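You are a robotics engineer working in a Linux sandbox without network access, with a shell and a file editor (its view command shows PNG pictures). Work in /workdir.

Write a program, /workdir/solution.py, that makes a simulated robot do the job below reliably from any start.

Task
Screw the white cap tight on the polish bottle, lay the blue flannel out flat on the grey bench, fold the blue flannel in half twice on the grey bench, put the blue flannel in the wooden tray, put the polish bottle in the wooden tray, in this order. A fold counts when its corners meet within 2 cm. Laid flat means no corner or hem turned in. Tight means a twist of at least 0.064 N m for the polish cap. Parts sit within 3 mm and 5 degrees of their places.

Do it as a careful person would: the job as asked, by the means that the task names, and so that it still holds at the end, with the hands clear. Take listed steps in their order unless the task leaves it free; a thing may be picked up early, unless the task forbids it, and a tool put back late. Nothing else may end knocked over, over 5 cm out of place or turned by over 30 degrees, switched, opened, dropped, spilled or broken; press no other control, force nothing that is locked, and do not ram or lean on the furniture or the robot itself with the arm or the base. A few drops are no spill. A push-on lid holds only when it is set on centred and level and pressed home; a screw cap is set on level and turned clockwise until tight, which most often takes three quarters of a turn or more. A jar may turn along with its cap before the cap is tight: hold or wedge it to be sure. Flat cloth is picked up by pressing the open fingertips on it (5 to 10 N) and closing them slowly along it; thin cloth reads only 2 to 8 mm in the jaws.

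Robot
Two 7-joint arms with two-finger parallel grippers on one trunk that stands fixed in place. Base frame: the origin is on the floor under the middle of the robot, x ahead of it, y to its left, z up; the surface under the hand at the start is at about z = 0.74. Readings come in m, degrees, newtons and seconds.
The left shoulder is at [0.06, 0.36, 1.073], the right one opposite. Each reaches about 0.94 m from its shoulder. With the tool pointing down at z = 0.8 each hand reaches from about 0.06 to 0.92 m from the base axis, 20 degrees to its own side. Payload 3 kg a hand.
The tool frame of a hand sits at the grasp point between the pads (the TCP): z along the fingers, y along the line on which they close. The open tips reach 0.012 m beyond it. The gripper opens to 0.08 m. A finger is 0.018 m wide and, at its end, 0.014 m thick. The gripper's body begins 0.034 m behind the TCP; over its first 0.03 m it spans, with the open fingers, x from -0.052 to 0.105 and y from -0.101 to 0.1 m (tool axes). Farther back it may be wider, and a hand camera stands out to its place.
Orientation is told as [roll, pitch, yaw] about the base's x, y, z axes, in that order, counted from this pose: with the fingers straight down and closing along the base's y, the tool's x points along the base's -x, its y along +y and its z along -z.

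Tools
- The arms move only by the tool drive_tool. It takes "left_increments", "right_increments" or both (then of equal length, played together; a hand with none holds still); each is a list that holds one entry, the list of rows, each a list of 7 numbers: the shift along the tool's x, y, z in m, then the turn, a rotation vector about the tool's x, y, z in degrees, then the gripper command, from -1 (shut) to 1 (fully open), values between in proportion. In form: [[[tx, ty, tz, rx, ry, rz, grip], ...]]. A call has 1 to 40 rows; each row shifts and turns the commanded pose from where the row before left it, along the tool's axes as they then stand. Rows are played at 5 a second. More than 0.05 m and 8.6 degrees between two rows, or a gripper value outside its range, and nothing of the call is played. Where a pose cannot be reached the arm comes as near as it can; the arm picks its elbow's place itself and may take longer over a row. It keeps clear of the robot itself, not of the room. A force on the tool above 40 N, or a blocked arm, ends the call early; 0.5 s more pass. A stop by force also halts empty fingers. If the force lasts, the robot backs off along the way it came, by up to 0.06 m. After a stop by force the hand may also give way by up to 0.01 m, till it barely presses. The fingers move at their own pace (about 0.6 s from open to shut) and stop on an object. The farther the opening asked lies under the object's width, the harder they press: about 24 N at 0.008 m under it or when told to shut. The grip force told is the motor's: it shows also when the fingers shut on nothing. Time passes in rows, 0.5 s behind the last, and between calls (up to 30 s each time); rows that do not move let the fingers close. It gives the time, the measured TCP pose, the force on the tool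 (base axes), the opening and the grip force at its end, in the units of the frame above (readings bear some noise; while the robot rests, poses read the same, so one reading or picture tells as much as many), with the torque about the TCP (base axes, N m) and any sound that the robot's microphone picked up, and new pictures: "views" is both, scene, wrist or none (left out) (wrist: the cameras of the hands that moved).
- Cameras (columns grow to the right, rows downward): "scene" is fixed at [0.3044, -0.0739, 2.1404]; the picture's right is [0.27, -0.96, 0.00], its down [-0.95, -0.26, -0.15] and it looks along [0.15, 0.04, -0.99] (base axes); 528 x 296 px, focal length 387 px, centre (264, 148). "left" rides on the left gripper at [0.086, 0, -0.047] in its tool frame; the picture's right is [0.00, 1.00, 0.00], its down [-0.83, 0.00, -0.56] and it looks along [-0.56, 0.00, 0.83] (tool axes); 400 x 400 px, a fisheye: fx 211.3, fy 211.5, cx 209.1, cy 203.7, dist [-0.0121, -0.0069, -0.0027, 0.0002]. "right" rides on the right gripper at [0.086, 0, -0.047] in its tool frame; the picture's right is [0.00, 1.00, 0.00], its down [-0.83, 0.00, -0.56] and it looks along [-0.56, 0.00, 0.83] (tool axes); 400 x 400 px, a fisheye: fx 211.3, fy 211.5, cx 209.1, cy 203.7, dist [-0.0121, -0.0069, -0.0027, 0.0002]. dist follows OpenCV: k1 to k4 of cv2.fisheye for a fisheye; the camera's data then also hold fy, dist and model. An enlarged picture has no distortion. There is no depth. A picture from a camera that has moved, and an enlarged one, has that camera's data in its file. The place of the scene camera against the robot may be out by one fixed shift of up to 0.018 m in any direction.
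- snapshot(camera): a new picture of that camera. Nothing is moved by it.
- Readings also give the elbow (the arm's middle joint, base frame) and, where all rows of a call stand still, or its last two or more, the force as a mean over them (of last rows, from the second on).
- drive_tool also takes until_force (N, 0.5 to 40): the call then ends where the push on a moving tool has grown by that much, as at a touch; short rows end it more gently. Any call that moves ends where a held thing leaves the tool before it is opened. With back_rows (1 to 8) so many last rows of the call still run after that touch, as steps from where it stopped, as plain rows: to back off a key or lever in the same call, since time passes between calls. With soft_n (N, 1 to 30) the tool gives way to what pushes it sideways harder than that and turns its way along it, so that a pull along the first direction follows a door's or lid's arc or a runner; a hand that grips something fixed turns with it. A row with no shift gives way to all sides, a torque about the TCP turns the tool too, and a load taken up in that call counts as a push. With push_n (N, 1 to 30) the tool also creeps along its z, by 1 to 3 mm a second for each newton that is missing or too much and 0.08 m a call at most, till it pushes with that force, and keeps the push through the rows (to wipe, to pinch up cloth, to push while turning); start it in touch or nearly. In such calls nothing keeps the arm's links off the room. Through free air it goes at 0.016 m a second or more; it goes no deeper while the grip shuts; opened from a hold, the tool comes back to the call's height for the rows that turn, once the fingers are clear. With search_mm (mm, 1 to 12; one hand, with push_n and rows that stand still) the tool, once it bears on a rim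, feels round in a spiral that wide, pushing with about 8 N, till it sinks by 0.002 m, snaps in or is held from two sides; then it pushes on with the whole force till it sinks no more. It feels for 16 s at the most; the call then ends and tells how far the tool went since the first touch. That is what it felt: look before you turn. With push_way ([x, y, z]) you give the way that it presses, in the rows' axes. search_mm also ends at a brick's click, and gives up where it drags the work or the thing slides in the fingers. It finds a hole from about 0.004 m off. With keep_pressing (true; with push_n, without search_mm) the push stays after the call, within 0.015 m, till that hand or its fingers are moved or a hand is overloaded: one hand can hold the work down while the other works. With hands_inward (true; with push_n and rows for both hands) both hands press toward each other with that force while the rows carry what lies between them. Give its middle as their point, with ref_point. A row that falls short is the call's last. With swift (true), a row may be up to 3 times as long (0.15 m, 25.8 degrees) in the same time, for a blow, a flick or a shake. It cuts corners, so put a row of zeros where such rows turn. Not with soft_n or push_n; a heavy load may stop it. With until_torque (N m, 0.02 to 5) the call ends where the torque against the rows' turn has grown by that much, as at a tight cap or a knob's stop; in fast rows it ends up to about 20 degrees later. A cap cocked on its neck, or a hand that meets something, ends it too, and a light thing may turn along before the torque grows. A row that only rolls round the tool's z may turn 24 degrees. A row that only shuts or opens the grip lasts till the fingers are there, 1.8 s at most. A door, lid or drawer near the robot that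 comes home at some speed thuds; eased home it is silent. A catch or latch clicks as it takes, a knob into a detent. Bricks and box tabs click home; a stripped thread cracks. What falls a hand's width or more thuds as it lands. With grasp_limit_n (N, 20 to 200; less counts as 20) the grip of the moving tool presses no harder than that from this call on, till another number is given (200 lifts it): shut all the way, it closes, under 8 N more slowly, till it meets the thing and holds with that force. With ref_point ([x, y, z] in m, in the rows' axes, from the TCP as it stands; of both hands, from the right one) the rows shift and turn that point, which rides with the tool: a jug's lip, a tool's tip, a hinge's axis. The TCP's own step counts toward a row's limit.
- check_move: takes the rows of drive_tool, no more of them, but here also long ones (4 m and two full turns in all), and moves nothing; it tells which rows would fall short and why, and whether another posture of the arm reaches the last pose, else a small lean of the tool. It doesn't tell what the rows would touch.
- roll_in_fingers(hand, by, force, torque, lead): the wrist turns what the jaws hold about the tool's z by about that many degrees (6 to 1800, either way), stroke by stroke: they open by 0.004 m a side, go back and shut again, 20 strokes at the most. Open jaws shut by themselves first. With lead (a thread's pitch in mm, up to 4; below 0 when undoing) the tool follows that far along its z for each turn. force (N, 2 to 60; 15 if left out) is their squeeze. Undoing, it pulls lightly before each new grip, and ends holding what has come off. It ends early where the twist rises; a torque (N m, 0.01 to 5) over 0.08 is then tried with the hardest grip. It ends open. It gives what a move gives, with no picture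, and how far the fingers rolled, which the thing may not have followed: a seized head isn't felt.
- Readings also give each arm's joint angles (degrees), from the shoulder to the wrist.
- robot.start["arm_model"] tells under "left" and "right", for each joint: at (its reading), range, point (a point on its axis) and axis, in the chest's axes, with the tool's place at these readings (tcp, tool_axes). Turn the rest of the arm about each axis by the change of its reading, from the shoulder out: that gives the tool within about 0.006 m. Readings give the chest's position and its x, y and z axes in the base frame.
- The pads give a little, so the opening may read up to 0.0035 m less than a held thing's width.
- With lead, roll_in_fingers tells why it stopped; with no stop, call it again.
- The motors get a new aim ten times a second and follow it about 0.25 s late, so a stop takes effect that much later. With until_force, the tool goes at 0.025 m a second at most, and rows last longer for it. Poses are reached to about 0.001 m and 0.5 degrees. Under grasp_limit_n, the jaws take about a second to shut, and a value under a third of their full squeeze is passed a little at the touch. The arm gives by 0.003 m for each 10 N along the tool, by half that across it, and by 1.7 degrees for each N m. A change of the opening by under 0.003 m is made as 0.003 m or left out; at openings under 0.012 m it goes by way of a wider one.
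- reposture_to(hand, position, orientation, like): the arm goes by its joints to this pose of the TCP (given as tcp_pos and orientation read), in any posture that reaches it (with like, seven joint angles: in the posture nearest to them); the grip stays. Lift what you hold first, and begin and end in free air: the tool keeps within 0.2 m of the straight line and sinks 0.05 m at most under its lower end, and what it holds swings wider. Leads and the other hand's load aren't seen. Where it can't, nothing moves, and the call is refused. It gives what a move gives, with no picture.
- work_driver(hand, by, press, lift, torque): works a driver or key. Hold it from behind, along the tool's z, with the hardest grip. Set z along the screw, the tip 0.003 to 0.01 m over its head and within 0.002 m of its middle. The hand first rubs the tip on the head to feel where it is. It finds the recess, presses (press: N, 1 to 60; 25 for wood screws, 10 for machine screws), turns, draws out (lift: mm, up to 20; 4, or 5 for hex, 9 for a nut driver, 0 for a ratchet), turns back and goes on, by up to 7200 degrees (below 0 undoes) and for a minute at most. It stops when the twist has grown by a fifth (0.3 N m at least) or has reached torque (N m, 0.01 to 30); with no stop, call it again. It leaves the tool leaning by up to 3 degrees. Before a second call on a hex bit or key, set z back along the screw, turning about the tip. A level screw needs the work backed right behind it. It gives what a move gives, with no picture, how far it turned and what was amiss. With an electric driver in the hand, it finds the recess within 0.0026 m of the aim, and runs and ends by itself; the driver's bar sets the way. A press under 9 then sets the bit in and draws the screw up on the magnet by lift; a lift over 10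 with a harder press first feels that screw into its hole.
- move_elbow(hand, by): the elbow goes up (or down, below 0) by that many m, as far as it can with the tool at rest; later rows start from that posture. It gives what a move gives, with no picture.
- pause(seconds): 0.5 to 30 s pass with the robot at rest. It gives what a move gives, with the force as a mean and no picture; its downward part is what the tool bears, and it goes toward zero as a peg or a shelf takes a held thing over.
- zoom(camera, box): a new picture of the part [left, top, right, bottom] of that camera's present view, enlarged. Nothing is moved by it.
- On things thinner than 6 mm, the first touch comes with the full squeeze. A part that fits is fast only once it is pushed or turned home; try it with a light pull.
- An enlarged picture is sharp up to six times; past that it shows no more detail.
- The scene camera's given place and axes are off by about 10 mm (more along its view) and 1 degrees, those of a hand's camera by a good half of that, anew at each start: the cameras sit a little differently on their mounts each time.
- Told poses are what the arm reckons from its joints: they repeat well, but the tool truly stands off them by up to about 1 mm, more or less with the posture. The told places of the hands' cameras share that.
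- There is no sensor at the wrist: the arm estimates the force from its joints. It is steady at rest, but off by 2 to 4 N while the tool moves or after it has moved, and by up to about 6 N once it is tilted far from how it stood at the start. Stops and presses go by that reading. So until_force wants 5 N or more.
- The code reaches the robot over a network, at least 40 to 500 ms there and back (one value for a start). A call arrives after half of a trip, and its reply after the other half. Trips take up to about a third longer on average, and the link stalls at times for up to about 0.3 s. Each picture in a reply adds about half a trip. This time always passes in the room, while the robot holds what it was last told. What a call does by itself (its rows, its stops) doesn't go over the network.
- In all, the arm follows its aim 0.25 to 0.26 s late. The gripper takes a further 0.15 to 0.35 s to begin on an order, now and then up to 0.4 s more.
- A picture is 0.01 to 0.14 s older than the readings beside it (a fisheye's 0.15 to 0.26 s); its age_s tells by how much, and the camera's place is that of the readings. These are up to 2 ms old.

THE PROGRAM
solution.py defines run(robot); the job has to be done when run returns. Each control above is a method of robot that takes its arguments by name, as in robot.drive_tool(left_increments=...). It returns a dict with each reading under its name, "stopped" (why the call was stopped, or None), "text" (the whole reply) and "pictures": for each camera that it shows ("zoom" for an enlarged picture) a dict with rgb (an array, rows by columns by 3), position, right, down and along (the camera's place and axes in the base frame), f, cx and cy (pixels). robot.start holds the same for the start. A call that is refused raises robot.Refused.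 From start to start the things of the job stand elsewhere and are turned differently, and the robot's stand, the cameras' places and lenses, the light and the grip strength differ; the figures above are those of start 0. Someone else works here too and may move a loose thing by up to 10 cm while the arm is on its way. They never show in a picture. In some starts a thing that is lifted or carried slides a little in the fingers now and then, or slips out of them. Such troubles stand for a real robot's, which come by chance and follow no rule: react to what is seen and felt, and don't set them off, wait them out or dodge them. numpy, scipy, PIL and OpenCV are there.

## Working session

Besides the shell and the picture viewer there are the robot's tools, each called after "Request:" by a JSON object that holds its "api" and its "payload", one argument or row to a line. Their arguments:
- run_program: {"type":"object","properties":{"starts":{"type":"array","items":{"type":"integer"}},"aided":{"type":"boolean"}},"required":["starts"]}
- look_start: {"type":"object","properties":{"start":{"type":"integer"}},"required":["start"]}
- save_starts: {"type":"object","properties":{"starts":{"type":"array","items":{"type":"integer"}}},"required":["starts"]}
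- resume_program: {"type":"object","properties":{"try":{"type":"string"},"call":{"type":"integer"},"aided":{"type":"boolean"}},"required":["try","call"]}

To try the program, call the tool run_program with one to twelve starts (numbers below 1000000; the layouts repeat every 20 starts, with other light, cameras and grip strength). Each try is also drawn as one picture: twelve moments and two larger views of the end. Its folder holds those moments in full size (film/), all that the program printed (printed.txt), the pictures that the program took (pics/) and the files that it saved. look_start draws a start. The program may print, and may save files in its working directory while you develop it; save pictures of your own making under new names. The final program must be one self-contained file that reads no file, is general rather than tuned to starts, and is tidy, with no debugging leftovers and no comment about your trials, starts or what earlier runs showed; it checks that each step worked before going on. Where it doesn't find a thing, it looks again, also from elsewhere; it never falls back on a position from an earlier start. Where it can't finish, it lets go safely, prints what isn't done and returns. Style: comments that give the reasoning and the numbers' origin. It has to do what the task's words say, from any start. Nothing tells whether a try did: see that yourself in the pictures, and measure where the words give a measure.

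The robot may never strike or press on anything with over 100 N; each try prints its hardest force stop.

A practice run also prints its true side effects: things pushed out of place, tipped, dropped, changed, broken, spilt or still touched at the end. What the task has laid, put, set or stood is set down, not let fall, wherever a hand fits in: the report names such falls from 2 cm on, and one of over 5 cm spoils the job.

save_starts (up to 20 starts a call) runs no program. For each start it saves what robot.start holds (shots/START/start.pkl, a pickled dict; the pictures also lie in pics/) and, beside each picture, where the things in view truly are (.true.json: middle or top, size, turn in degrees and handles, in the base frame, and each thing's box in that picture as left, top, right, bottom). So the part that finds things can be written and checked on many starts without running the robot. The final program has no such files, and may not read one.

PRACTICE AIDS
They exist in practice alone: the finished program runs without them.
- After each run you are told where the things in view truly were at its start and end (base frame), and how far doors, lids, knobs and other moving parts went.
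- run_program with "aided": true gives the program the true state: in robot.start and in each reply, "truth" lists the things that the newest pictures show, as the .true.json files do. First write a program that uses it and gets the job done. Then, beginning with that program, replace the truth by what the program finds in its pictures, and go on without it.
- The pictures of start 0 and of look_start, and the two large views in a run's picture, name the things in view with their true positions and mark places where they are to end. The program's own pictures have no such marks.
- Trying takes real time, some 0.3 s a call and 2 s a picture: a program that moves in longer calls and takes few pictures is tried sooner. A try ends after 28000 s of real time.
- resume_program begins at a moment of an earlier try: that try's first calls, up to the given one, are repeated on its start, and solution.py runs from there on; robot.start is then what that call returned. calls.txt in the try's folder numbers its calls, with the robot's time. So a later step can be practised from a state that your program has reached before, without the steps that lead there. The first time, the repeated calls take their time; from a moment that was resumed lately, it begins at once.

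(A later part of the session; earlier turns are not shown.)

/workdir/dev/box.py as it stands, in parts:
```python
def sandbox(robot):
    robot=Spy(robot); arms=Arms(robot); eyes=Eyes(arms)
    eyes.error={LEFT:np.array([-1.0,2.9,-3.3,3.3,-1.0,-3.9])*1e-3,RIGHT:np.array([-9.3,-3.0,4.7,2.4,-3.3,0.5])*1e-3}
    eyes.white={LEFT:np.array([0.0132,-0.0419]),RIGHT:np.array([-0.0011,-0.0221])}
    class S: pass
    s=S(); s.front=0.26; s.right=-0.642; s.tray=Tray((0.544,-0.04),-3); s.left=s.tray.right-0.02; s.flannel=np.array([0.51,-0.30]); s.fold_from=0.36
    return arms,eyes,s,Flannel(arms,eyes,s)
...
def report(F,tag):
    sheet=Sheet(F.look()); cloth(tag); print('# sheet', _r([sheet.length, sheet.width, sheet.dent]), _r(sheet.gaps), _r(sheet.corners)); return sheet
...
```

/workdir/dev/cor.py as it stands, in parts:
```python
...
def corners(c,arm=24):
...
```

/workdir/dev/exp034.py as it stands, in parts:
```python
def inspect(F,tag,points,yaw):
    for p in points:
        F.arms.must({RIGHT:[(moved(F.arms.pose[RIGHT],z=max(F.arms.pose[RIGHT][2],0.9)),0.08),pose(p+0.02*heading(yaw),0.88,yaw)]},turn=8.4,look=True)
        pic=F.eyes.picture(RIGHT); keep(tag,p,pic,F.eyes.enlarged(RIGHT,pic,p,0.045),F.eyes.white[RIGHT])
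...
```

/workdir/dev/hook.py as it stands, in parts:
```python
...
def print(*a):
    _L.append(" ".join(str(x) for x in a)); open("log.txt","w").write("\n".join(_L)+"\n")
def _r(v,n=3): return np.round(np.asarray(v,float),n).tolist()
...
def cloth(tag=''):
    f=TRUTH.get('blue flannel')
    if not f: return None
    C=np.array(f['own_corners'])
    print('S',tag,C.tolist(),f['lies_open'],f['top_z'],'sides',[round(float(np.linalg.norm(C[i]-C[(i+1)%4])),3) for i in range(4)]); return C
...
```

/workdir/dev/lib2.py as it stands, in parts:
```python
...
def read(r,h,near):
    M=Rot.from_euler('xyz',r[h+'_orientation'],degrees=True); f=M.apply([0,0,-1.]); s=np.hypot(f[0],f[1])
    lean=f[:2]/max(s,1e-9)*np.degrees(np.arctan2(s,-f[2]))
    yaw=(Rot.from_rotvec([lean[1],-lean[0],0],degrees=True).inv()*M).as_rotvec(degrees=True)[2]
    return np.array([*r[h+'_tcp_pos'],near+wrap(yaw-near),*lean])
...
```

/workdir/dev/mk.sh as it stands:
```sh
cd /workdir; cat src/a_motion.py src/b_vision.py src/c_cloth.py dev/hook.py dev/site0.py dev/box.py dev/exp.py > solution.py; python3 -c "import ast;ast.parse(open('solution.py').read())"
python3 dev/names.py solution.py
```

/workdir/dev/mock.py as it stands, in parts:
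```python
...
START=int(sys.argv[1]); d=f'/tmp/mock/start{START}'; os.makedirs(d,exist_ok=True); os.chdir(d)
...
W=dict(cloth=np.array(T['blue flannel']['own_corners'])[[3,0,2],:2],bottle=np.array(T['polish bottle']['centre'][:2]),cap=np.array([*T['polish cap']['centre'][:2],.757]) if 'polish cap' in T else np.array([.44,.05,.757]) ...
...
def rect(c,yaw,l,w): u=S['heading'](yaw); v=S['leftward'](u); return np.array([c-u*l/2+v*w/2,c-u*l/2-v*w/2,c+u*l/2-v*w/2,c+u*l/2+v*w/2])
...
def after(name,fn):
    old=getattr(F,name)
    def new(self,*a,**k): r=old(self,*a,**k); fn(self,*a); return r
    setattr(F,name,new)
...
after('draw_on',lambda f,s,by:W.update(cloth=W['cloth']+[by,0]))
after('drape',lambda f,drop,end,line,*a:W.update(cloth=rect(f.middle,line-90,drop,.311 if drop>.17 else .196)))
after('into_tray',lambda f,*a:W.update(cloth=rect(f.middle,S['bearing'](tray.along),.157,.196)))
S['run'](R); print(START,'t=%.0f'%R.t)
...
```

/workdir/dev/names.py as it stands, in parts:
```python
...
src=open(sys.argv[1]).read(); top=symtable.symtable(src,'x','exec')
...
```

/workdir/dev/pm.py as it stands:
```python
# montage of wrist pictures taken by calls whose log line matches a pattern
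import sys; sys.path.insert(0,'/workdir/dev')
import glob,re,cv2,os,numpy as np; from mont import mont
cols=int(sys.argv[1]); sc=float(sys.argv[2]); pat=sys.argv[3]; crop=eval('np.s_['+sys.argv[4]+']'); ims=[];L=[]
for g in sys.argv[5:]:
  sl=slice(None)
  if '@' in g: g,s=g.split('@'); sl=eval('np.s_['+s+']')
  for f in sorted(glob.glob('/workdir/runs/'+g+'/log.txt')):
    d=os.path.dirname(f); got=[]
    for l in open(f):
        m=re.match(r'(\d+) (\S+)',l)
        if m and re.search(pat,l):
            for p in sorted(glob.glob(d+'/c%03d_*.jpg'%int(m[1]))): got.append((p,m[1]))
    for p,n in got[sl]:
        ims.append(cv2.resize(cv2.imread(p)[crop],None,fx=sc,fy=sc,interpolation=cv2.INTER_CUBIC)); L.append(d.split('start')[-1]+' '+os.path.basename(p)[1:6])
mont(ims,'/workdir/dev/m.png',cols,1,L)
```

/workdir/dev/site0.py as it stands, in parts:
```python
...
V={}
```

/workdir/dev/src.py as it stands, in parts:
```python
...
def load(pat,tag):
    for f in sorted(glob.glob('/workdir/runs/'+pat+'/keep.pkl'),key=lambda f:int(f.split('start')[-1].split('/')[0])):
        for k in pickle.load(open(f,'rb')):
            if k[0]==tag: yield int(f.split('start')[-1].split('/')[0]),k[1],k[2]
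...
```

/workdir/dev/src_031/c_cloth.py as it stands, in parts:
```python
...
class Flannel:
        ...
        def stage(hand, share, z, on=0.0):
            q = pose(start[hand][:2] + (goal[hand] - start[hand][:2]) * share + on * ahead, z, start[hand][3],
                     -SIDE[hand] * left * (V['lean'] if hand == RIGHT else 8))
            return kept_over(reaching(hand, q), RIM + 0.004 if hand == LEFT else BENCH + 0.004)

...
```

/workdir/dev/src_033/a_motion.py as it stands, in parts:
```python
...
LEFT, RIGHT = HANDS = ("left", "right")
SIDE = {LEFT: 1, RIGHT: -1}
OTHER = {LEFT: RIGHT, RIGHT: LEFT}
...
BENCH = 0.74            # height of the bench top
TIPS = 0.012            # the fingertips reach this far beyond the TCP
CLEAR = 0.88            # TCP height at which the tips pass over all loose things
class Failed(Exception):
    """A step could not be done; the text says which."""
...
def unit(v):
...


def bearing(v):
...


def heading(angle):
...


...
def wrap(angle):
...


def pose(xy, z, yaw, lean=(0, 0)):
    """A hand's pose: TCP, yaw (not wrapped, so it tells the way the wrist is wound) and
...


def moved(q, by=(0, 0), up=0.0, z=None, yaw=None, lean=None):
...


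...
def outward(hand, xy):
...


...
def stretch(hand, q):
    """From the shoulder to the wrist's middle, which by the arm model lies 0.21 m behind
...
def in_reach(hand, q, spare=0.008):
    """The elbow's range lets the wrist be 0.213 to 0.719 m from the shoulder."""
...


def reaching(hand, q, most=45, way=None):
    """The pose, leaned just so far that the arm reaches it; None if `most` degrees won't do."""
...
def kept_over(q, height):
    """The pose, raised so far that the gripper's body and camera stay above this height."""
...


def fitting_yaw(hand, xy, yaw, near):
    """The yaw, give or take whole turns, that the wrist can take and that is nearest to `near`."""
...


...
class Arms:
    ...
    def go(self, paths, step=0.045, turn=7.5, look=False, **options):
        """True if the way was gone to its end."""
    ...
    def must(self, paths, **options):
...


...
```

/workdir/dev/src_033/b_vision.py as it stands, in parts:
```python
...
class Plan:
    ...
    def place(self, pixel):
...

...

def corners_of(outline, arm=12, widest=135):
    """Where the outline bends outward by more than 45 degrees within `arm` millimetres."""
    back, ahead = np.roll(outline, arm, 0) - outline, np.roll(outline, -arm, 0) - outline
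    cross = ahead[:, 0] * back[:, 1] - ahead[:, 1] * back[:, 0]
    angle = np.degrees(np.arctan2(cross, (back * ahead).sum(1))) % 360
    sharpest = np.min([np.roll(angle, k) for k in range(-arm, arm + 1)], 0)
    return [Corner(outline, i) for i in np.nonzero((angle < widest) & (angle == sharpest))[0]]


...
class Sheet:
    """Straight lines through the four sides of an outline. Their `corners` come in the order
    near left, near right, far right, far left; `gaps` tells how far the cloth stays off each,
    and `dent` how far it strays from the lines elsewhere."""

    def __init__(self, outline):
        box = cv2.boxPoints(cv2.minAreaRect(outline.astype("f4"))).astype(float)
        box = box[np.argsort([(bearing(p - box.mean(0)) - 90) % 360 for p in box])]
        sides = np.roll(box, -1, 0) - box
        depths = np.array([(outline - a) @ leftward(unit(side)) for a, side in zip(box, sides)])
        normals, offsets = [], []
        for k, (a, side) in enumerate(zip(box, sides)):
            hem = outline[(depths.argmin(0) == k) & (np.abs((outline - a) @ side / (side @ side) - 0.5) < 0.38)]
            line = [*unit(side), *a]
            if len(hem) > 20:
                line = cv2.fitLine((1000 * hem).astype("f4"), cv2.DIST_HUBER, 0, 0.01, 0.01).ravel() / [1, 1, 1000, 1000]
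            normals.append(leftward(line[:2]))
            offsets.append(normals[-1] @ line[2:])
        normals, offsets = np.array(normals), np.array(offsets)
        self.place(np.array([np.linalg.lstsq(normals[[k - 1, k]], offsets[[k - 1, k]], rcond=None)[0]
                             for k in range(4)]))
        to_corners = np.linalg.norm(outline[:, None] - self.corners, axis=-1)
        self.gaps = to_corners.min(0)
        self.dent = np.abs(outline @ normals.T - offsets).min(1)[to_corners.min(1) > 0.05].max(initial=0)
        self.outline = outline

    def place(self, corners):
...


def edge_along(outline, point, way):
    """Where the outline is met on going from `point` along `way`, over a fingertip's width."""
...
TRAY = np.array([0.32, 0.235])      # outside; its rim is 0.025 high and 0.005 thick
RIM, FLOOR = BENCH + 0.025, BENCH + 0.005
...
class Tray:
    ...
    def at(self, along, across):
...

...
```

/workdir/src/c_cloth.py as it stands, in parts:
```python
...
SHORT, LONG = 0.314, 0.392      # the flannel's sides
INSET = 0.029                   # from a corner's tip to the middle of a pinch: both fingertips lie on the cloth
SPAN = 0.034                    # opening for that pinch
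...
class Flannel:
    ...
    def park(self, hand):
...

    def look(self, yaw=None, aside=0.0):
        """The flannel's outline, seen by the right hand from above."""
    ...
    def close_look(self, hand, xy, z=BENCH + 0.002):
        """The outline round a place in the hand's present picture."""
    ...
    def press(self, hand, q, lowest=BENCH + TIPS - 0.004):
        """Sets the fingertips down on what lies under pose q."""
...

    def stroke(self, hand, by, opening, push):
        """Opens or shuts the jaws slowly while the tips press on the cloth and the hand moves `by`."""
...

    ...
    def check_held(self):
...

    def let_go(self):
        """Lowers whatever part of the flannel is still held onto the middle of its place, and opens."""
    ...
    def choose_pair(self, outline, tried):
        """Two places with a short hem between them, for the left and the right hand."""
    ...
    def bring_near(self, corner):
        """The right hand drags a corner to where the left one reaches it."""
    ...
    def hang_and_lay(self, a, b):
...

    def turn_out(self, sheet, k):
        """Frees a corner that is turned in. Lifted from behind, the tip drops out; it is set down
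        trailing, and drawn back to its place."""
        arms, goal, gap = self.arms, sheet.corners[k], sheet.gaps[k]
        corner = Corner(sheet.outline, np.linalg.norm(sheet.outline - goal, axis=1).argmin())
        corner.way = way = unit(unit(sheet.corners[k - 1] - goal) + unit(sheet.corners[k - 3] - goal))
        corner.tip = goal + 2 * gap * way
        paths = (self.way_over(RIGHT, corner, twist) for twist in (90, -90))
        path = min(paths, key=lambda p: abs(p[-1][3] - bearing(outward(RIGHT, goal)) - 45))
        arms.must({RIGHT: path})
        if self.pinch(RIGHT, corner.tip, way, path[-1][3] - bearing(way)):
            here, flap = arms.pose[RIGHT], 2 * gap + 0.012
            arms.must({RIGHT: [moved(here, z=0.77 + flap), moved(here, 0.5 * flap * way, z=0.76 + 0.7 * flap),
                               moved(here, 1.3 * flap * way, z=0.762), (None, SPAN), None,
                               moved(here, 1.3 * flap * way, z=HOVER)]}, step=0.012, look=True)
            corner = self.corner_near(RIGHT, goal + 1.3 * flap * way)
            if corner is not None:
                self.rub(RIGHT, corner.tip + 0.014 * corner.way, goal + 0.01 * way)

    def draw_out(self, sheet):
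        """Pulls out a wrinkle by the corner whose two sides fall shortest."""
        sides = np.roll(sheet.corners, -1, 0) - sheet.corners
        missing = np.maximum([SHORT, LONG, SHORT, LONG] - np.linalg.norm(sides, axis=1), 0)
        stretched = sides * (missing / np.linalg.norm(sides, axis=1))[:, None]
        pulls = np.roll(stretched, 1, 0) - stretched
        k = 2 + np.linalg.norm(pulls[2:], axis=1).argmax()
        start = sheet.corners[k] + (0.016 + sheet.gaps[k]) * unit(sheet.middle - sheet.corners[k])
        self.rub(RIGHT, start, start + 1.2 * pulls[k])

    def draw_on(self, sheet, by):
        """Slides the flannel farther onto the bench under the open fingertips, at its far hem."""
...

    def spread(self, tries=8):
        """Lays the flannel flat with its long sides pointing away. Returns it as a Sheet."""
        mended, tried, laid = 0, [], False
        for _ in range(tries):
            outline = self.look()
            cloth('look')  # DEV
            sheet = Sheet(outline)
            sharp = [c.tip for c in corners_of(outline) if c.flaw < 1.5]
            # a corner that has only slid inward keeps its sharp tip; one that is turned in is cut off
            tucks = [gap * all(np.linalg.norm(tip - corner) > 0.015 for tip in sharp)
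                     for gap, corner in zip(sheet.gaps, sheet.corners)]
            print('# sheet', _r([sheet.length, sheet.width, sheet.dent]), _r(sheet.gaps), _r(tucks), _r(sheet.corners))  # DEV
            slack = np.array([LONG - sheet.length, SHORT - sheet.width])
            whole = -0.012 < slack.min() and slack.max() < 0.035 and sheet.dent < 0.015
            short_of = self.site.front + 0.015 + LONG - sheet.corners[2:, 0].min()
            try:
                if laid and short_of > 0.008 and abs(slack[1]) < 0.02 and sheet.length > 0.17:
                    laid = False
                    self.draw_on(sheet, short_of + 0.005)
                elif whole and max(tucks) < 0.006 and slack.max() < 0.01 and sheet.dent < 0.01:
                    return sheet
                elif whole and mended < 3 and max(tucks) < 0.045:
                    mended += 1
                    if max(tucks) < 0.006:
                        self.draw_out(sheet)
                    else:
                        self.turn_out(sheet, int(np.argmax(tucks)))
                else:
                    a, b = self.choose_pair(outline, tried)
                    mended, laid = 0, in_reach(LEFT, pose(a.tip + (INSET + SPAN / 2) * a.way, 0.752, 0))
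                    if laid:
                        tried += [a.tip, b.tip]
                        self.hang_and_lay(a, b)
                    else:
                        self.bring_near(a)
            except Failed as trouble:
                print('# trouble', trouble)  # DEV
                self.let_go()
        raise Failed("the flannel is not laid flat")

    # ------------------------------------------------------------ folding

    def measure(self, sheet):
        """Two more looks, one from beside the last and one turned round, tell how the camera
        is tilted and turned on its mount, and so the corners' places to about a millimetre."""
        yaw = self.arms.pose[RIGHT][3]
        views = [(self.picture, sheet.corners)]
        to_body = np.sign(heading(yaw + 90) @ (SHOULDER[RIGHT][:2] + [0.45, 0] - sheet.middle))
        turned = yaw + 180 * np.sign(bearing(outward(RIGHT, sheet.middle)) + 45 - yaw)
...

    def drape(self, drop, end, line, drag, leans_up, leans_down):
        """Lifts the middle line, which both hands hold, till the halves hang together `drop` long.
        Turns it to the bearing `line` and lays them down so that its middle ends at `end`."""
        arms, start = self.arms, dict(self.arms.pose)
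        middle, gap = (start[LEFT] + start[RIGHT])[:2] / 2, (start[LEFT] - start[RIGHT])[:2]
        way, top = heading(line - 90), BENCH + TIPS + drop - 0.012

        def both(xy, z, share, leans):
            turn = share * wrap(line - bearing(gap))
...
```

```bash
cd /workdir; cp -r src dev/src_034; python3 - <<'E'
import re
s=open('src/c_cloth.py').read()
# --- flatten: no turn_out, new tuck test
a=s.index("    def turn_out("); b=s.index("    def draw_out(")
s=s[:a]+s[b:]
a=s.index("    def spread("); b=s.index("    # ------------------------------------------------------------ folding")
s=s[:a]+'''    def spread(self, tries=8):
        """Lays the flannel flat with its long sides pointing away. Returns it as a Sheet."""
        mended, tried, laid = 0, [], False
        for _ in range(tries):
            outline = self.look()
            cloth('look')  # DEV
            sheet = Sheet(outline)
            print('# sheet', _r([sheet.length, sheet.width, sheet.dent]), _r(sheet.gaps), _r(sheet.points, 0), _r(sheet.corners))  # DEV
            # a corner that has only slid inward keeps its point; one that is turned in is cut off straight
            tucked = np.any((sheet.gaps > 0.008) & (sheet.points > 140)) or sheet.gaps.max() > 0.03
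            slack = np.array([LONG - sheet.length, SHORT - sheet.width])
            whole = not tucked and -0.012 < slack.min() and slack.max() < 0.035 and sheet.dent < 0.015
            short_of = self.site.front + 0.015 + LONG - sheet.corners[2:, 0].min()
            try:
                if laid and short_of > 0.008 and abs(slack[1]) < 0.02 and sheet.length > 0.17:
                    laid = False
                    self.draw_on(sheet, short_of + 0.005)
                elif whole and slack.max() < 0.01 and sheet.dent < 0.01:
                    return sheet
                elif whole and mended < 2:
                    mended += 1
                    self.draw_out(sheet)
                else:
                    a, b = self.choose_pair(outline, tried)
                    mended, laid = 0, in_reach(LEFT, pose(a.tip + (INSET + SPAN / 2) * a.way, 0.752, 0))
                    if laid:
                        tried += [a.tip, b.tip]
                        self.hang_and_lay(a, b)
                    else:
                        self.bring_near(a)
            except Failed as trouble:
                print('# trouble', trouble)  # DEV
                self.let_go()
        raise Failed("the flannel is not laid flat")

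'''+s[b:]
a=s.index("    def drape(")
s=s[:a]+'''    def abreast(self, start, xy, z, turn, leans):
        """Poses for both hands that keep the line they hold as taut as at `start`: with its middle
        at xy, turned by `turn`, and with the hands leaning apart so that the arms keep clear."""
        gap = (start[LEFT] - start[RIGHT])[:2]
        half = heading(bearing(gap) + turn) * np.linalg.norm(gap) / 2
        return {h: pose(xy + SIDE[h] * half, z, start[h][3] + turn, (0, -SIDE[h] * lean))
                for h, lean in zip(HANDS, leans)}

    def carry(self, stages, step):
        """Takes both hands through the stages, and checks that they still hold the flannel."""
        paths = {h: [reaching(h, stage[h]) for stage in stages] for h in HANDS}
        if any(q is None for path in paths.values() for q in path):
            raise Failed("the fold is out of reach")
        self.arms.must({h: [kept_over(q, RIM + 0.004 if h == LEFT else BENCH + 0.004) for q in path]
                        for h, path in paths.items()}, step=step, turn=6, look=True)
        cloth('carry')  # DEV
        self.check_held()

    def fold_once(self, sheet):
        """Pinches up the middle line at both hems, lifts it till the halves hang together, turns
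        it, and lays them down with the fold beside the tray."""
        arms, site = self.arms, self.site
        self.measure(sheet)
        near_left, near_right, far_right, far_left = sheet.corners
        ends = {LEFT: near_left + unit(far_left - near_left) * (LONG / 2 - V['lback']),
                RIGHT: near_right + unit(far_right - near_right) * (LONG / 2 - V['rback'])}
        across = unit(ends[LEFT] - ends[RIGHT])
        spans = {LEFT: V['lspan'], RIGHT: V['rspan']}
        grasp = {h: pose(ends[h] - SIDE[h] * across * 0.016, BENCH + TIPS, bearing(across) - 180 * (h == LEFT))
                 for h in HANDS}
        grasp[LEFT] = reaching(LEFT, grasp[LEFT], 21, -across)
        if grasp[LEFT] is None:
            raise Failed("the flannel lies out of the left hand's reach")
        arms.must({h: [(moved(grasp[h], z=0.95), spans[h]), moved(grasp[h], z=0.80), moved(grasp[h], z=0.763)]
                   for h in HANDS}, turn=8.4)
        for hand in HANDS:
            arms.go({hand: [moved(grasp[hand], z=0.748)]}, step=0.002, until_force=5)
        for hand in (RIGHT, LEFT):
            self.stroke(hand, np.zeros(2), 0.0, 7)
        arms.must({h: [moved(arms.pose[h], up=0.012)] for h in HANDS})
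        self.check_held()
        # The left hand ends in front of the right one.
        start, drop, drag = dict(arms.pose), LONG / 2, 0.1
        middle, turn = (start[LEFT] + start[RIGHT])[:2] / 2, wrap(176 - bearing(across))
        end, way = np.array([site.fold_from + SHORT / 2, site.left - 0.03]), heading(176 - 90)
        top, up, down = BENCH + drop, np.array([45, 15]), np.array([11, 9])
        while drag > 0.03 and any(reaching(h, q, 12) is None for h, q in
                                  self.abreast(start, end - way * (drop + drag), top, turn, up).items()):
            drag -= 0.005
        begin = end - way * (drop + drag)
        self.carry([self.abreast(start, middle + (begin - middle) * k, top + 0.025, turn * k, (15 + 30 * k, 15))
                    for k in (0, 0.25, 0.5, 0.75, 1)], 0.025)
        # A shallow start sweeps the hems back; the last stretch draws out whatever has turned under.
        self.carry([self.abreast(start, begin + way * gone, z, turn, up + (down - up) * k) for gone, z, k in [
            (0, top, 0), (0.15 * drop + 0.65 * drag, top - 0.28 * drop, 0.2),
            (0.7 * drop + 0.65 * drag, top - 0.7 * drop, 0.7), (drop + 0.7 * drag, 0.78, 1),
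            (drop + drag, 0.765, 1)]], 0.018)
        arms.must({h: [(None, 0.03)] * 3 + [moved(arms.pose[h], z=CLEAR)] for h in HANDS})
        self.middle, self.radius = end - way * drop / 2, 0.21

    def fold_again(self, sheet):
        """Pinches up the middle line of both plies, and draws the hanging halves onto the bench
        over its front edge, which combs all four plies taut."""
        arms, site, left = self.arms, self.site, sheet.left
        edge = edge_along(sheet.outline, sheet.corners[1:3].mean(0) + 0.03 * left + V['off'] * sheet.ahead, -left)
        fold = edge_along(sheet.outline, sheet.corners[[0, 3]].mean(0) - 0.03 * left, left)
        grasp = {RIGHT: pose(edge + 0.02 * left, BENCH + TIPS, bearing(left) - 180),
                 LEFT: reaching(LEFT, pose(fold - 0.022 * left, BENCH + TIPS, bearing(left) - 180, -10 * left), 15, -left)}
        if grasp[LEFT] is None:
            raise Failed("the flannel lies out of the left hand's reach")
        for hand, lean in ((RIGHT, 25 * left), (LEFT, None)):
            # only the jaws' full width raises a ridge high enough to take in the lower ply
            arms.must({hand: [(moved(grasp[hand], SIDE[hand] * 0.06 * left, z=CLEAR), 0.08),
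                              moved(grasp[hand], z=0.80)]}, turn=8.4)
            self.press(hand, moved(grasp[hand], z=0.77))
            self.stroke(hand, np.zeros(2), 0.0, 7)
            arms.must({hand: [moved(arms.pose[hand], up=0.015, lean=lean)]}, look=True)
            cloth('pinch')  # DEV
        self.check_held()
        start, leans = dict(arms.pose), (13, 25)
        middle, gap = (start[LEFT] + start[RIGHT])[:2] / 2, (start[LEFT] - start[RIGHT])[:2]
        turn, x = wrap(90 - bearing(gap)), max(site.front - 0.025, 0.235)
        y = site.left - 0.13
        self.carry([self.abreast(start, middle, 0.90, 0, leans), self.abreast(start, (x, y), 0.90, turn, leans)], 0.025)
        end = site.front + SHORT / 2 + 0.015
        self.carry([self.abreast(start, (x, y), z, turn, leans) for x, z in [
            (x, V['zhang']), (site.front + 0.01, V['zedge']), (site.front + 0.06, V['zdrag']), (end, V['zdrag'])]], 0.015)
        # The rear finger stays put as the jaws open, and then tips the fold forward.
        here = dict(arms.pose)
        arms.must({h: [(moved(here[h], (0.005 * k, 0)), 0.01 * k) for k in (1, 2, 3)] + [None] * 2
                   + [moved(here[h], (0.06, 0), up=0.004), moved(here[h], (0.07, 0), z=CLEAR)] for h in HANDS}, step=0.012)
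        self.middle, self.radius = np.array([end - 0.04, y]), 0.15

    def slide(self, sheet, middle, turn):
        """Slides and turns the folded flannel under the open fingertips: the plies grip each
        other better than the bench, so they move as one."""
        arms = self.arms
        yaw = fitting_yaw(RIGHT, sheet.middle, bearing(sheet.ahead) - 90, -90)
        yaw = yaw + 180 if yaw is None else yaw
        q = pose(sheet.middle, 0.775, yaw)
        arms.must({RIGHT: [(moved(arms.pose[RIGHT], z=max(arms.pose[RIGHT][2], CLEAR)), 0.08), moved(q, z=CLEAR)]}, turn=8.4)
        self.press(RIGHT, q)
        here = arms.pose[RIGHT]
        # it turns where its corners, 0.126 from its middle, stay clear of the tray and on the bench
        free = np.array([max(here[0], self.site.front + 0.13), min(here[1], self.site.left - 0.13)])
        arms.go({RIGHT: [None, pose(free, here[2], yaw), pose(free, here[2], yaw + turn), pose(middle, here[2], yaw + turn)]},
                step=0.01, turn=5, push_n=4)
        arms.must({RIGHT: [moved(arms.pose[RIGHT], z=CLEAR)]})
        self.middle = middle

    def scoop(self, hand, edge, inward, yaw, span, tilt):
        """Grasps all plies at an edge. One fingertip stands on the cloth; the other, tilted down
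        onto the bench 0.005 m outside, sweeps the edge up against it. Returns the edge's place."""
        arms = self.arms
        sine = np.sin(np.radians(tilt))
        z = BENCH + TIPS + (span / 2 + 0.014) * sine
        offset = inward * (span / 2 - 0.005 - TIPS * sine)
        above = pose(edge + offset, 0.83, yaw, inward * tilt)
        here = arms.pose[hand]
        arms.must({hand: [(moved(here, z=max(here[2], CLEAR)), span), moved(above, z=max(CLEAR, min(here[2], 0.93))),
                          above]}, turn=8.4, look=True)
        outline = self.close_look(hand, edge, BENCH + 0.004)
        edge = edge_along(outline, edge + 0.03 * inward, -inward)
        q = pose(edge + offset, z, yaw, inward * tilt)
        arms.must({hand: [moved(q, up=0.04), moved(q, up=0.018)]})
        arms.go({hand: [moved(q, up=-0.008)]}, step=0.002, until_force=5)
        here, count = arms.pose[hand], int(span / 0.004)
        sweep = [(moved(here, inward * span / 2 * k / count, up=-span / 2 * sine * k / count), span * (1 - k / count))
                 for k in range(count + 1)]
        arms.go({hand: [None] * 2 + sweep + [None] * 2}, push_n=7)
        arms.must({hand: [moved(arms.pose[hand], up=0.02, lean=(0, 0))]}, look=True)
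        cloth('scoop')  # DEV
        return edge

    def into_tray(self, sheet):
        """Draws the folded flannel over the tray's rim by its fold, into the tray's near end."""
        arms, tray = self.arms, self.site.tray
        room = TRAY / 2 - 0.005
        along = -(room[0] - sheet.width / 2 - 0.018)
        self.slide(sheet, tray.at(along, -TRAY[1] / 2 - 0.04 - sheet.length / 2), wrap(bearing(tray.across) - bearing(sheet.ahead)))
        sheet = Sheet(self.look())
        cloth('slid')  # DEV
        edge = edge_along(sheet.outline, sheet.middle, sheet.left)
        end = tray.at(along, room[1] - 0.025)
        hand = min(HANDS, key=lambda h: max(stretch(h, pose(xy, BENCH + TIPS, 0)) for xy in (edge, end)))
        self.park(OTHER[hand])
        edge = self.scoop(hand, edge, -sheet.left, bearing(sheet.ahead), 0.055, 6.5)
        here = arms.pose[hand]
        held = (edge - here[:2]) @ sheet.left
        print('# transfer', hand, held, _r(end))  # DEV
        end = pose(end - held * tray.across, 0.77, bearing(tray.along))
        way = (end - here)[:2]
        arms.must({hand: [moved(here, 0.08 * way, z=V['zt']), moved(end, -0.55 * way, z=V['zt'])]}, step=0.012, look=True)
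        cloth('half')  # DEV
        arms.must({hand: [moved(end, -0.3 * way, z=0.785), end]}, step=0.012, look=True)
        cloth('down')  # DEV
        arms.must({hand: [(moved(end, tray.across * 0.02 * k / 4), 0.036 * k / 4) for k in range(1, 5)] + [None] * 2
                   + [moved(end, tray.across * 0.02, z=CLEAR)]}, step=0.02)
        self.middle, self.radius = tray.at(along, 0), 0.15
'''
open('src/c_cloth.py','w').write(s)
s=open('src/b_vision.py').read()
s=s.replace('''def corners_of(outline, arm=12, widest=135):
    """Where the outline bends outward by more than 45 degrees within `arm` millimetres."""
    back, ahead = np.roll(outline, arm, 0) - outline, np.roll(outline, -arm, 0) - outline
    cross = ahead[:, 0] * back[:, 1] - ahead[:, 1] * back[:, 0]
    angle = np.degrees(np.arctan2(cross, (back * ahead).sum(1))) % 360
''','''def inner_angles(outline, arm):
    """The angle at each point of an outline, between the points `arm` millimetres to either side."""
    back, ahead = np.roll(outline, arm, 0) - outline, np.roll(outline, -arm, 0) - outline
    cross = ahead[:, 0] * back[:, 1] - ahead[:, 1] * back[:, 0]
    return np.degrees(np.arctan2(cross, (back * ahead).sum(1))) % 360


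def corners_of(outline, arm=12, widest=135):
    """Where the outline bends outward by more than 45 degrees within `arm` millimetres."""
    angle = inner_angles(outline, arm)
''')
s=s.replace('''        self.gaps = to_corners.min(0)
''','''        self.gaps = to_corners.min(0)
        self.points = np.array([inner_angles(outline, 7)[near].min() for near in (to_corners < self.gaps + 0.002).T])
''')
s=s.replace('''`gaps` tells how far the cloth stays off each,
    and `dent`''','''`gaps` tells how far the cloth stays off each,
    `points` its angle there, and `dent`''')
open('src/b_vision.py','w').write(s)
E
cat > dev/exp.py <<'E'
def run(robot):
    arms,eyes,site,F=sandbox(robot) if robot.start['time_s']>0 else begin(robot)
    V.update(off=-0.005,zhang=0.80,zedge=0.772,zdrag=0.764,zt=0.812,lback=0,rback=0.009,lspan=0.052,rspan=0.046)
    try:
        if robot.start['time_s']==0: F.fold_once(F.spread())
        sheet=report(F,'fold1'); F.fold_again(sheet); sheet=report(F,'fold2')
        F.into_tray(sheet); report(F,'tray')
    except Failed as e: print('FAILED',e)
E
python3 - <<'E'
s=open('/workdir/dev/mock.py').read()
a=s.index("after('drape'"); b=s.index("after('into_tray'")
s=s[:a]+"""after('fold_once',lambda f,*a:W.update(cloth=rect(f.middle,86,.196,.311)))
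after('fold_again',lambda f,*a:W.update(cloth=rect(f.middle,0,.157,.196)))
after('slide',lambda f,s,m,t:W.update(cloth=rect(m,t,.157,.196)))
"""+s[b:]
open('/workdir/dev/mock.py','w').write(s)
E
sh dev/mk.sh; for i in 10 16 8; do python3 dev/mock.py $i FAILED '# tr'; done
python3 - <<'E'
exec(open('/workdir/dev/src.py').read())
for s,(rgb,org,out),T in load('03[134]*','look'):
    f=T['blue flannel']
    if f['lies_open']<0.6 or out is None: continue
    sh=Sheet(out)
    if abs(sh.width-.311)>0.015 or sh.gaps.max()<0.008: continue
    C=np.array(f['own_corners'])
    for k in range(4):
        if sh.gaps[k]>0.008:
            g=sh.corners[k]; i=np.linalg.norm(C[:,:2]-g,axis=1).argmin(); way=unit(sh.middle-g)
            print('%d k%d g%d d%d z%d a%d'%(s,k,1000*sh.gaps[k],1000*(C[i,:2]-g)@way,1000*C[i,2]-740,sh.points[k]),end=' | ')
E
```

```text
10 t=265
# transfer right 0.048641561434785104 [0.509, 0.049]
16 t=179
FAILED the flannel is not laid flat
8 t=339
FAILED the flannel is not laid flat
3 k1 g13 d0 z1 a116 | 3 k3 g11 d10 z2 a112 | 3 k1 g9 d-2 z1 a110 | 3 k3 g10 d11 z2 a102 | 3 k1 g9 d-3 z1 a117 | 27 k3 g10 d1 z1 a128 | 27 k3 g8 d11 z2 a131 | 49 k3 g11 d0 z1 a122 | 70 k3 g11 d3 z2 a123 | 70 k3 g8 d8 z2 a114 | 92 k0 g8 d3 z-40 a122 | 92 k3 g16 d6 z1 a118 | 92 k2 g34 d36 z7 a86 | 92 k3 g14 d49 z9 a175 | 158 k2 g8 d3 z6 a93 | 158 k3 g13 d9 z1 a114 | 158 k2 g8 d3 z6 a88 | 164 k2 g16 d10 z8 a60 | 164 k3 g8 d7 z6 a106 | 164 k1 g9 d0 z1 a105 | 164 k3 g9 d8 z3 a115 | 197 k2 g9 d2 z7 a98 | 209 k3 g13 d9 z1 a123 | 290 k3 g10 d1 z1 a117 | 290 k3 g10 d2 z1 a111 | 290 k3 g11 d4 z1 a115 | 307 k1 g8 d6 z1 a141 | 307 k3 g11 d2 z1 a135 | 307 k3 g10 d0 z1 a125 | 307 k3 g10 d9 z1 a120 | 324 k3 g10 d-3 z2 a128 | 324 k3 g10 d-4 z2 a121 | 324 k3 g11 d6 z2 a122 | 353 k1 g14 d9 z-2 a150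 | 353 k3 g10 d0 z2 a123 | 353 k3 g9 d6 z2 a128 | 353 k3 g9 d1 z2 a118 | 378 k0 g8 d4 z1 a117 | 378 k3 g15 d14 z2 a127 | 392 k0 g9 d7 z-64 a129 | 392 k3 g24 d39 z1 a170 | 392 k3 g26 d54 z1 a170 | 392 k3 g26 d45 z1 a170 | 403 k3 g11 d0 z1 a126 | 403 k3 g12 d14 z1 a124 | 456 k3 g19 d32 z1 a158 | 456 k3 g27 d52 z8 a169 | 456 k3 g21 d40 z3 a168 | 456 k3 g22 d40 z3 a170 | 465 k3 g9 d1 z1 a128 | 465 k3 g9 d-3 z1 a114 | 465 k3 g10 d0 z1 a131 | 525 k0 g8 d12 z2 a110 | 525 k3 g8 d1 z1 a131 | 525 k0 g11 d-2 z2 a100 | 544 k3 g11 d3 z5 a124 | 544 k2 g14 d10 z1 a110 | 544 k3 g12 d13 z4 a119 | 544 k2 g20 d16 z3 a105 | 544 k3 g12 d12 z4 a117 | 544 k2 g17 d12 z4 a106 | 544 k3 g12 d14 z4 a119 | 567 k3 g17 d12 z2 a122 | 567 k3 g17 d12 z2 a117 | 567 k3 g16 d13 z2 a116 | 590 k3 g12 d8 z2 a119 | 590 k3 g12 d9 z2 a118 | 590 k3 g14 d11 z2 a117 | 613 k0 g12 d1 z4 a101 | 613 k1 g9 d5 z6 a125 | 613 k3 g17 d11 z1 a116 | 613 k3 g17 d11 z1 a109 | 661 k3 g8 d2 z2 a124 | 661 k2 g8 d8 z6 a123 | 661 k2 g8 d3 z6 a127 | 661 k3 g10 d3 z2 a136 | 682 k3 g23 d21 z1 a166 | 700 k3 g10 d3 z1 a120 | 700 k3 g9 d3 z1 a125 | 700 k3 g10 d3 z1 a131 | 700 k3 g8 d4 z1 a118 | 
```

```bash
cd /workdir; sed -i 's/(sheet.gaps > 0.008) & (sheet.points > 140)/(sheet.gaps > 0.011) \& (sheet.points > 148)/' src/c_cloth.py; sh dev/mk.sh; python3 dev/mock.py 16 FAILED '#' | head -8;  python3 dev/mock.py 8 FAILED '#' | head -8
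```

```text
16 t=179
# sheet [0.218, 0.054, 0.006] [0.0, 0.001, 0.0, 0.01] [127.0, 65.0, 17.0, 17.0] [[0.695, -0.367], [0.612, -0.439], [0.853, -0.494], [0.855, -0.485]]
# sheet [0.215, 0.055, 0.006] [0.0, 0.002, 0.001, 0.009] [130.0, 62.0, 35.0, 44.0] [[0.496, -0.256], [0.412, -0.328], [0.651, -0.38], [0.653, -0.37]]
# sheet [0.215, 0.055, 0.006] [0.0, 0.001, 0.0, 0.01] [139.0, 58.0, 30.0, 46.0] [[0.496, -0.255], [0.413, -0.327], [0.651, -0.382], [0.653, -0.369]]
# sheet [0.214, 0.055, 0.005] [0.0, 0.001, 0.0, 0.009] [127.0, 63.0, 39.0, 56.0] [[0.496, -0.255], [0.413, -0.327], [0.65, -0.382], [0.653, -0.37]]
# sheet [0.215, 0.055, 0.005] [0.0, 0.001, 0.0, 0.009] [124.0, 59.0, 27.0, 31.0] [[0.496, -0.255], [0.413, -0.327], [0.651, -0.382], [0.653, -0.371]]
# sheet [0.215, 0.055, 0.005] [0.0, 0.001, 0.0, 0.008] [127.0, 63.0, 34.0, 43.0] [[0.497, -0.255], [0.413, -0.327], [0.651, -0.382], [0.653, -0.371]]
# sheet [0.214, 0.055, 0.005] [0.0, 0.001, 0.0, 0.009] [127.0, 62.0, 49.0, 62.0] [[0.496, -0.255], [0.414, -0.327], [0.65, -0.382], [0.653, -0.37]]
8 t=339
# sheet [0.193, 0.066, 0.0] [0.001, 0.001, 0.0, 0.0] [83.0, 89.0, 39.0, 180.0] [[0.419, 0.049], [0.366, -0.058], [0.577, -0.107], [0.551, -0.079]]
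# sheet [0.313, 0.31, 0.014] [0.0, 0.001, 0.001, 0.001] [90.0, 102.0, 97.0, 106.0] [[0.261, 0.058], [0.261, -0.251], [0.574, -0.251], [0.574, 0.059]]
# sheet [0.388, 0.31, 0.017] [0.0, 0.001, 0.003, 0.003] [96.0, 103.0, 114.0, 115.0] [[0.285, 0.059], [0.283, -0.251], [0.672, -0.251], [0.672, 0.059]]
# sheet [0.313, 0.31, 0.014] [0.0, 0.001, 0.001, 0.001] [90.0, 102.0, 97.0, 106.0] [[0.261, 0.058], [0.261, -0.251], [0.574, -0.251], [0.574, 0.059]]
# sheet [0.388, 0.31, 0.017] [0.0, 0.001, 0.003, 0.003] [96.0, 103.0, 114.0, 115.0] [[0.285, 0.059], [0.283, -0.251], [0.672, -0.251], [0.672, 0.059]]
# sheet [0.313, 0.31, 0.014] [0.0, 0.001, 0.001, 0.001] [90.0, 102.0, 97.0, 106.0] [[0.261, 0.058], [0.261, -0.251], [0.574, -0.251], [0.574, 0.059]]
# sheet [0.388, 0.31, 0.017] [0.0, 0.001, 0.003, 0.003] [96.0, 103.0, 114.0, 115.0] [[0.285, 0.059], [0.283, -0.251], [0.672, -0.251], [0.672, 0.059]]
```

Request:
{"api": "resume_program", "payload": {
  "try": "033_start290",
  "call": 72,
  "aided": true
}}

```text
start 290: the program ran to its end; ended at 282 s after 35 calls; force stops 0; side effects: none; picture: runs/039_start290/film.png
truly, at the start (base frame, m): polish bottle middle [0.317, 0.033, 0.792], turned -2.0 degrees; polish cap middle [0.322, -0.068, 0.748], turned -65.0 degrees; blue flannel middle [0.526, -0.468, 0.763], its own corners [[0.434, -0.427, 0.75], [0.52, -0.465, 0.741], [0.678, -0.508, 0.741], [0.493, -0.341, 0.741]], 29% lying open; grey bench top [0.695, 0.068, 0.74], turned -90.0 degrees; care tray top [0.544, -0.04, 0.745], turned -93.0 degrees; white power plug middle [0.413, 0.131, 0.745], turned -168.0 degrees; black power plug middle [0.463, 0.138, 0.745], turned -170.0 degrees; orange patch plug middle [0.363, 0.172, 0.746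], turned -160.0 degrees; wooden tray middle [0.544, -0.04, 0.752], turned -93.0 degrees; white power lead middle [0.413, 0.24, 0.742]; blue patch plug middle [0.313, 0.255, 0.746], turned -162.0 degrees; orange patch lead middle [0.363, 0.275, 0.743]; black power lead middle [0.463, 0.29, 0.742]
truly, at the end (base frame, m): polish bottle middle [0.317, 0.033, 0.792], turned -2.0 degrees; polish cap middle [0.322, -0.068, 0.748], turned -65.0 degrees; blue flannel middle [0.506, -0.053, 0.749], its own corners [[0.605, -0.122, 0.746], [0.594, -0.134, 0.746], [0.585, -0.149, 0.749], [0.599, -0.114, 0.746]], 28% lying open; grey bench top [0.695, 0.068, 0.74], turned -90.0 degrees; care tray top [0.544, -0.04, 0.745], turned -93.0 degrees; orange patch plug middle [0.363, 0.378, 0.746], turned -160.0 degrees; white power plug middle [0.413, 0.349, 0.745], turned -167.0 degrees; orange patch lead middle [0.363, 0.275, 0.743]; blue patch plug middle [0.313, 0.255, 0.746], turned -162.0 degrees; black power lead middle [0.463, 0.29, 0.742]; black power plug middle [0.413, 0.428, 0.745], turned -170.0 degrees; white power lead middle [0.413, 0.24, 0.742]; blue patch lead middle [0.313, 0.435, 0.743]; black power plug middle [0.463, 0.442, 0.745], turned -170.0 degrees; orange patch plug middle [0.363, 0.172, 0.746], turned -160.0 degrees; orange patch plug middle [0.363, 0.492, 0.746], turned -160.0 degrees
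```

```bash
cd /workdir; python3 dev/st.py '039*' '.' 'cwd|variant|sheet|transfer'; grep -E "carry|fold_again|slide" runs/039*/log.txt | grep -v "^S" | cut -c1-220; python3 dev/pm.py 5 0.64 'carry|scoop|into_tray|survey' ':,:' '039*' 
```

```text
== 039_start290
 fold1   0.5 top18 z1,2,1,1 0-3 (-10,-7) 1-2 (-11,-9) w30.2
  # sheet [0.318, 0.198, 0.001] [0.001, 0.006, 0.009, 0.0] [[0.361, -0.19], [0.348, -0.391], [0.67, -0.4], [0.674, -0.206]]
 pinch   0.45 top48 z2,1,2,1 0-3 (-6,-11) 1-2 (-25,-10) w4.1
 pinch   0.4 top51 z1,1,2,1 0-3 (-8,-9) 1-2 (-21,-12) w3.5
 carry   0.09 top184 z35,34,1,50 (-7,-9) (56,-15) (57,5) at (196,-393) MAX 75 w3.5 w4.1
 carry   0.23 top50 z1,1,2,2 (-18,-10) (-1,3) (-35,13) at (325,-408) MAX 37 w3.5 w4.1
 fold2   0.28 top25 z1,1,4,1 (-11,-9) (-2,3) (-36,14) at (330,-410) MAX 38 w30.4
  # sheet [0.17, 0.197, 0.002] [0.007, 0.025, 0.001, 0.001] [[0.314, -0.213], [0.291, -0.419], [0.473, -0.408], [0.472, -0.219]]
 slid    0.28 top17 z1,1,5,1 (8,-10) (-3,-3) (-18,-35) at (584,-345) MAX 39 w79.8
 scoop   0.25 top45 z1,1,3,1 (8,-9) (-2,-4) (-15,-36) at (587,-359) MAX 39 w2.9
  # transfer right 0.049231094899352415 [0.51, 0.049]
 half    0.22 top83 z1,1,3,2 (8,-9) (-3,-5) (-16,-37) at (593,-233) MAX 40 w2.9
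 down    0.26 top49 z6,6,12,6 (5,-8) (-5,-21) (-14,-36) at (599,-118) MAX 39 w2.9
 tray    0.28 top25 z6,6,9,6 (6,-8) (-5,-20) (-14,-35) at (599,-114) MAX 37 w36.0
  # sheet [0.204, 0.169, 0.002] [0.001, 0.007, 0.019, 0.001] [[0.415, 0.034], [0.395, -0.125], [0.605, -0.155], [0.611, 0.023]]
3 fold_again:1020 t183+8.9(11) r[0.505, -0.376, 0.801][0, 0, -92] w80.0 F[0, 0, 0]  
7 fold_again:1024 t200+1.6(10) r[0.505, -0.375, 0.766][0, 25, -92] w4.1 F[0, 0, -3]  
8 fold_again:1020 t204+4.0(17) l[0.516, -0.22, 0.799][0, -10, -92] w80.0 F[1, 1, 1]  
12 fold_again:1024 t215+1.1(9) l[0.518, -0.221, 0.767][0, -10, -92] w3.5 F[2, 0, -1]  
13 carry:961 t219+4.6(35) l[0.235, -0.238, 0.902][-1, -13, -88] w3.5 F[0, 2, 1] r[0.235, -0.392, 0.9][-28, 30, -95] w4.1 F[0, 0, -2]  
14 carry:961 t225+5.6(44) l[0.433, -0.239, 0.764][-1, -13, -87] w3.5 F[1, 2, 1] r[0.431, -0.392, 0.763][1, 25, -87] w4.1 F[0, 0, -1]  
15 fold_again:1037 t230+4.7(22) l[0.502, -0.239, 0.879][-1, -13, -87] w29.6 F[2, 1, 0] r[0.502, -0.391, 0.88][1, 25, -87] w30.4 F[-1, 0, -3]  
19 slide:1048 t239+3.1(4) r[0.388, -0.315, 0.88][0, 0, -89] w79.8 F[-1, 0, 0]  
22 slide:1053 t252+6.9(41) r[0.493, -0.28, 0.756][0, 0, -3] w79.8 F[-4, 0, 6]  
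23 slide:1055 t253+1.3(6) r[0.494, -0.279, 0.878][0, 0, -3] w79.8 F[0, 0, -1]  
```

View /workdir/dev/m.png

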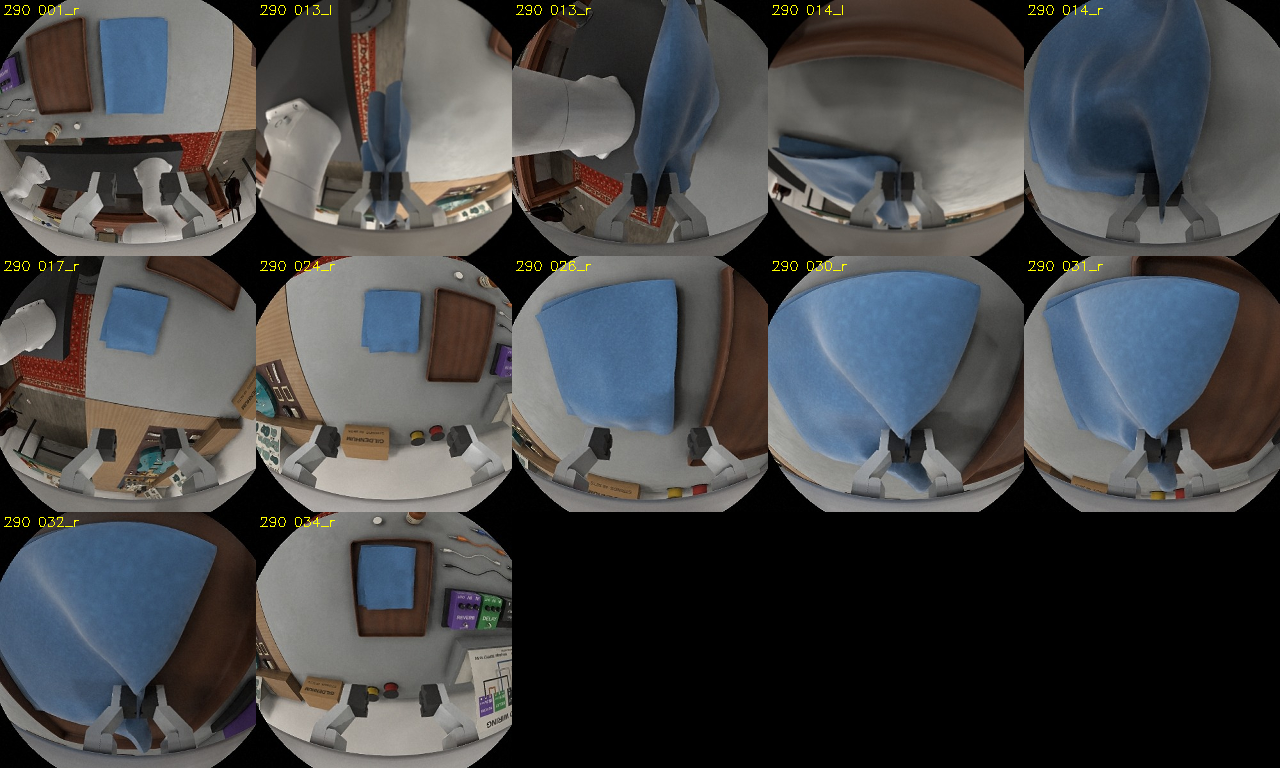

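```bash
cd /workdir; python3 - <<'E'
s=open('src/c_cloth.py').read()
s=s.replace('''    def abreast(self, start, xy, z, turn, leans):''','''    def abreast(self, start, xy, z, turn, leans, back=0):''')
s=s.replace('''start[h][3] + turn, (0, -SIDE[h] * lean))
                for h, lean in zip(HANDS, leans)}

    def carry(self, stages, step):''','''start[h][3] + turn, (-back, -SIDE[h] * lean))
                for h, lean in zip(HANDS, leans)}

    def carry(self, stages, step, over=RIM):''')
s=s.replace("kept_over(q, RIM + 0.004 if h == LEFT else BENCH + 0.004)","kept_over(q, 0.004 + (over if h == LEFT else BENCH))")
s=s.replace("self.abreast(start, middle, 0.90, 0, leans), self.abreast(start, (x, y), 0.90, turn, leans)","self.abreast(start, middle, 0.91, 0, leans), self.abreast(start, (x, y), 0.91, turn, leans)")
s=s.replace("self.carry([self.abreast(start, (x, y), z, turn, leans) for x, z in [","self.carry([self.abreast(start, (x, y), z, turn, leans, V['blean']) for x, z in [")
s=s.replace("(end, V['zdrag'])]], 0.015)","(end, V['zdrag'])]], 0.015, BENCH)")
open('src/c_cloth.py','w').write(s)
E
cat > dev/exp.py <<'E'
def run(robot):
    arms,eyes,site,F=begin(robot); v=(START//20)%12
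    V.update(off=0,zhang=0.80,zedge=0.772,zdrag=0.764,zt=0.812,lback=0,rback=0.009,lspan=0.052,rspan=[0.036,0.046,0.07][v%3],blean=[0,20][v//3%2])
    print('# variant',V['rspan'],V['blean'])
    try:
        F.fold_once(F.spread(6))
        sheet=report(F,'fold1'); inspect(F,'one',sheet.corners[1:3],-90); F.fold_again(sheet); sheet=report(F,'fold2')
        inspect(F,'two',sheet.corners[1:2],-100+bearing(outward(RIGHT,sheet.corners[1])))
        F.into_tray(sheet); report(F,'tray')
    except Failed as e: print('FAILED',e)
E
sh dev/mk.sh; for i in 730 789 803; do python3 dev/mock.py $i FAILED '# tr'; done; python3 -c "print([720+20*v+l for v,l in enumerate([10,9,18,5,3,14,7,2,17,1,12,16])])"
```

```text
730 t=270
# transfer right 0.0486415614347851 [0.509, 0.049]
789 t=257
# transfer left 0.04864156143478513 [0.685, 0.118]
[730, 749, 778, 785, 803, 834, 847, 862, 897, 901, 932, 956]
Traceback (most recent call last):
  File "/workdir/dev/mock.py", line 83, in <module>
    S['run'](R); print(START,'t=%.0f'%R.t)
    ~~~~~~~~^^^
  File "solution.py", line 1183, in run
    F.into_tray(sheet); report(F,'tray')
    ~~~~~~~~~~~^^^^^^^
  File "/workdir/dev/mock.py", line 74, in new
    def new(self,*a,**k): r=old(self,*a,**k); fn(self,*a); return r
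                            ~~~^^^^^^^^^^^^^
  File "solution.py", line 1087, in into_tray
    self.slide(sheet, tray.at(along, -TRAY[1] / 2 - 0.04 - sheet.length / 2), wrap(bearing(tray.across) - bearing(sheet.ahead)))
    ~~~~~~~~~~^^^^^^^^^^^^^^^^^^^^^^^^^^^^^^^^^^^^^^^^^^^^^^^^^^^^^^^^^^^^^^^^^^^^^^^^^^^^^^^^^^^^^^^^^^^^^^^^^^^^^^^^^^^^^^^^^^
  File "/workdir/dev/mock.py", line 74, in new
    def new(self,*a,**k): r=old(self,*a,**k); fn(self,*a); return r
                            ~~~^^^^^^^^^^^^^
  File "solution.py", line 1046, in slide
    yaw = yaw + 180 if yaw is None else yaw
          ~~~~^~~~~
TypeError: unsupported operand type(s) for +: 'NoneType' and 'int'
```

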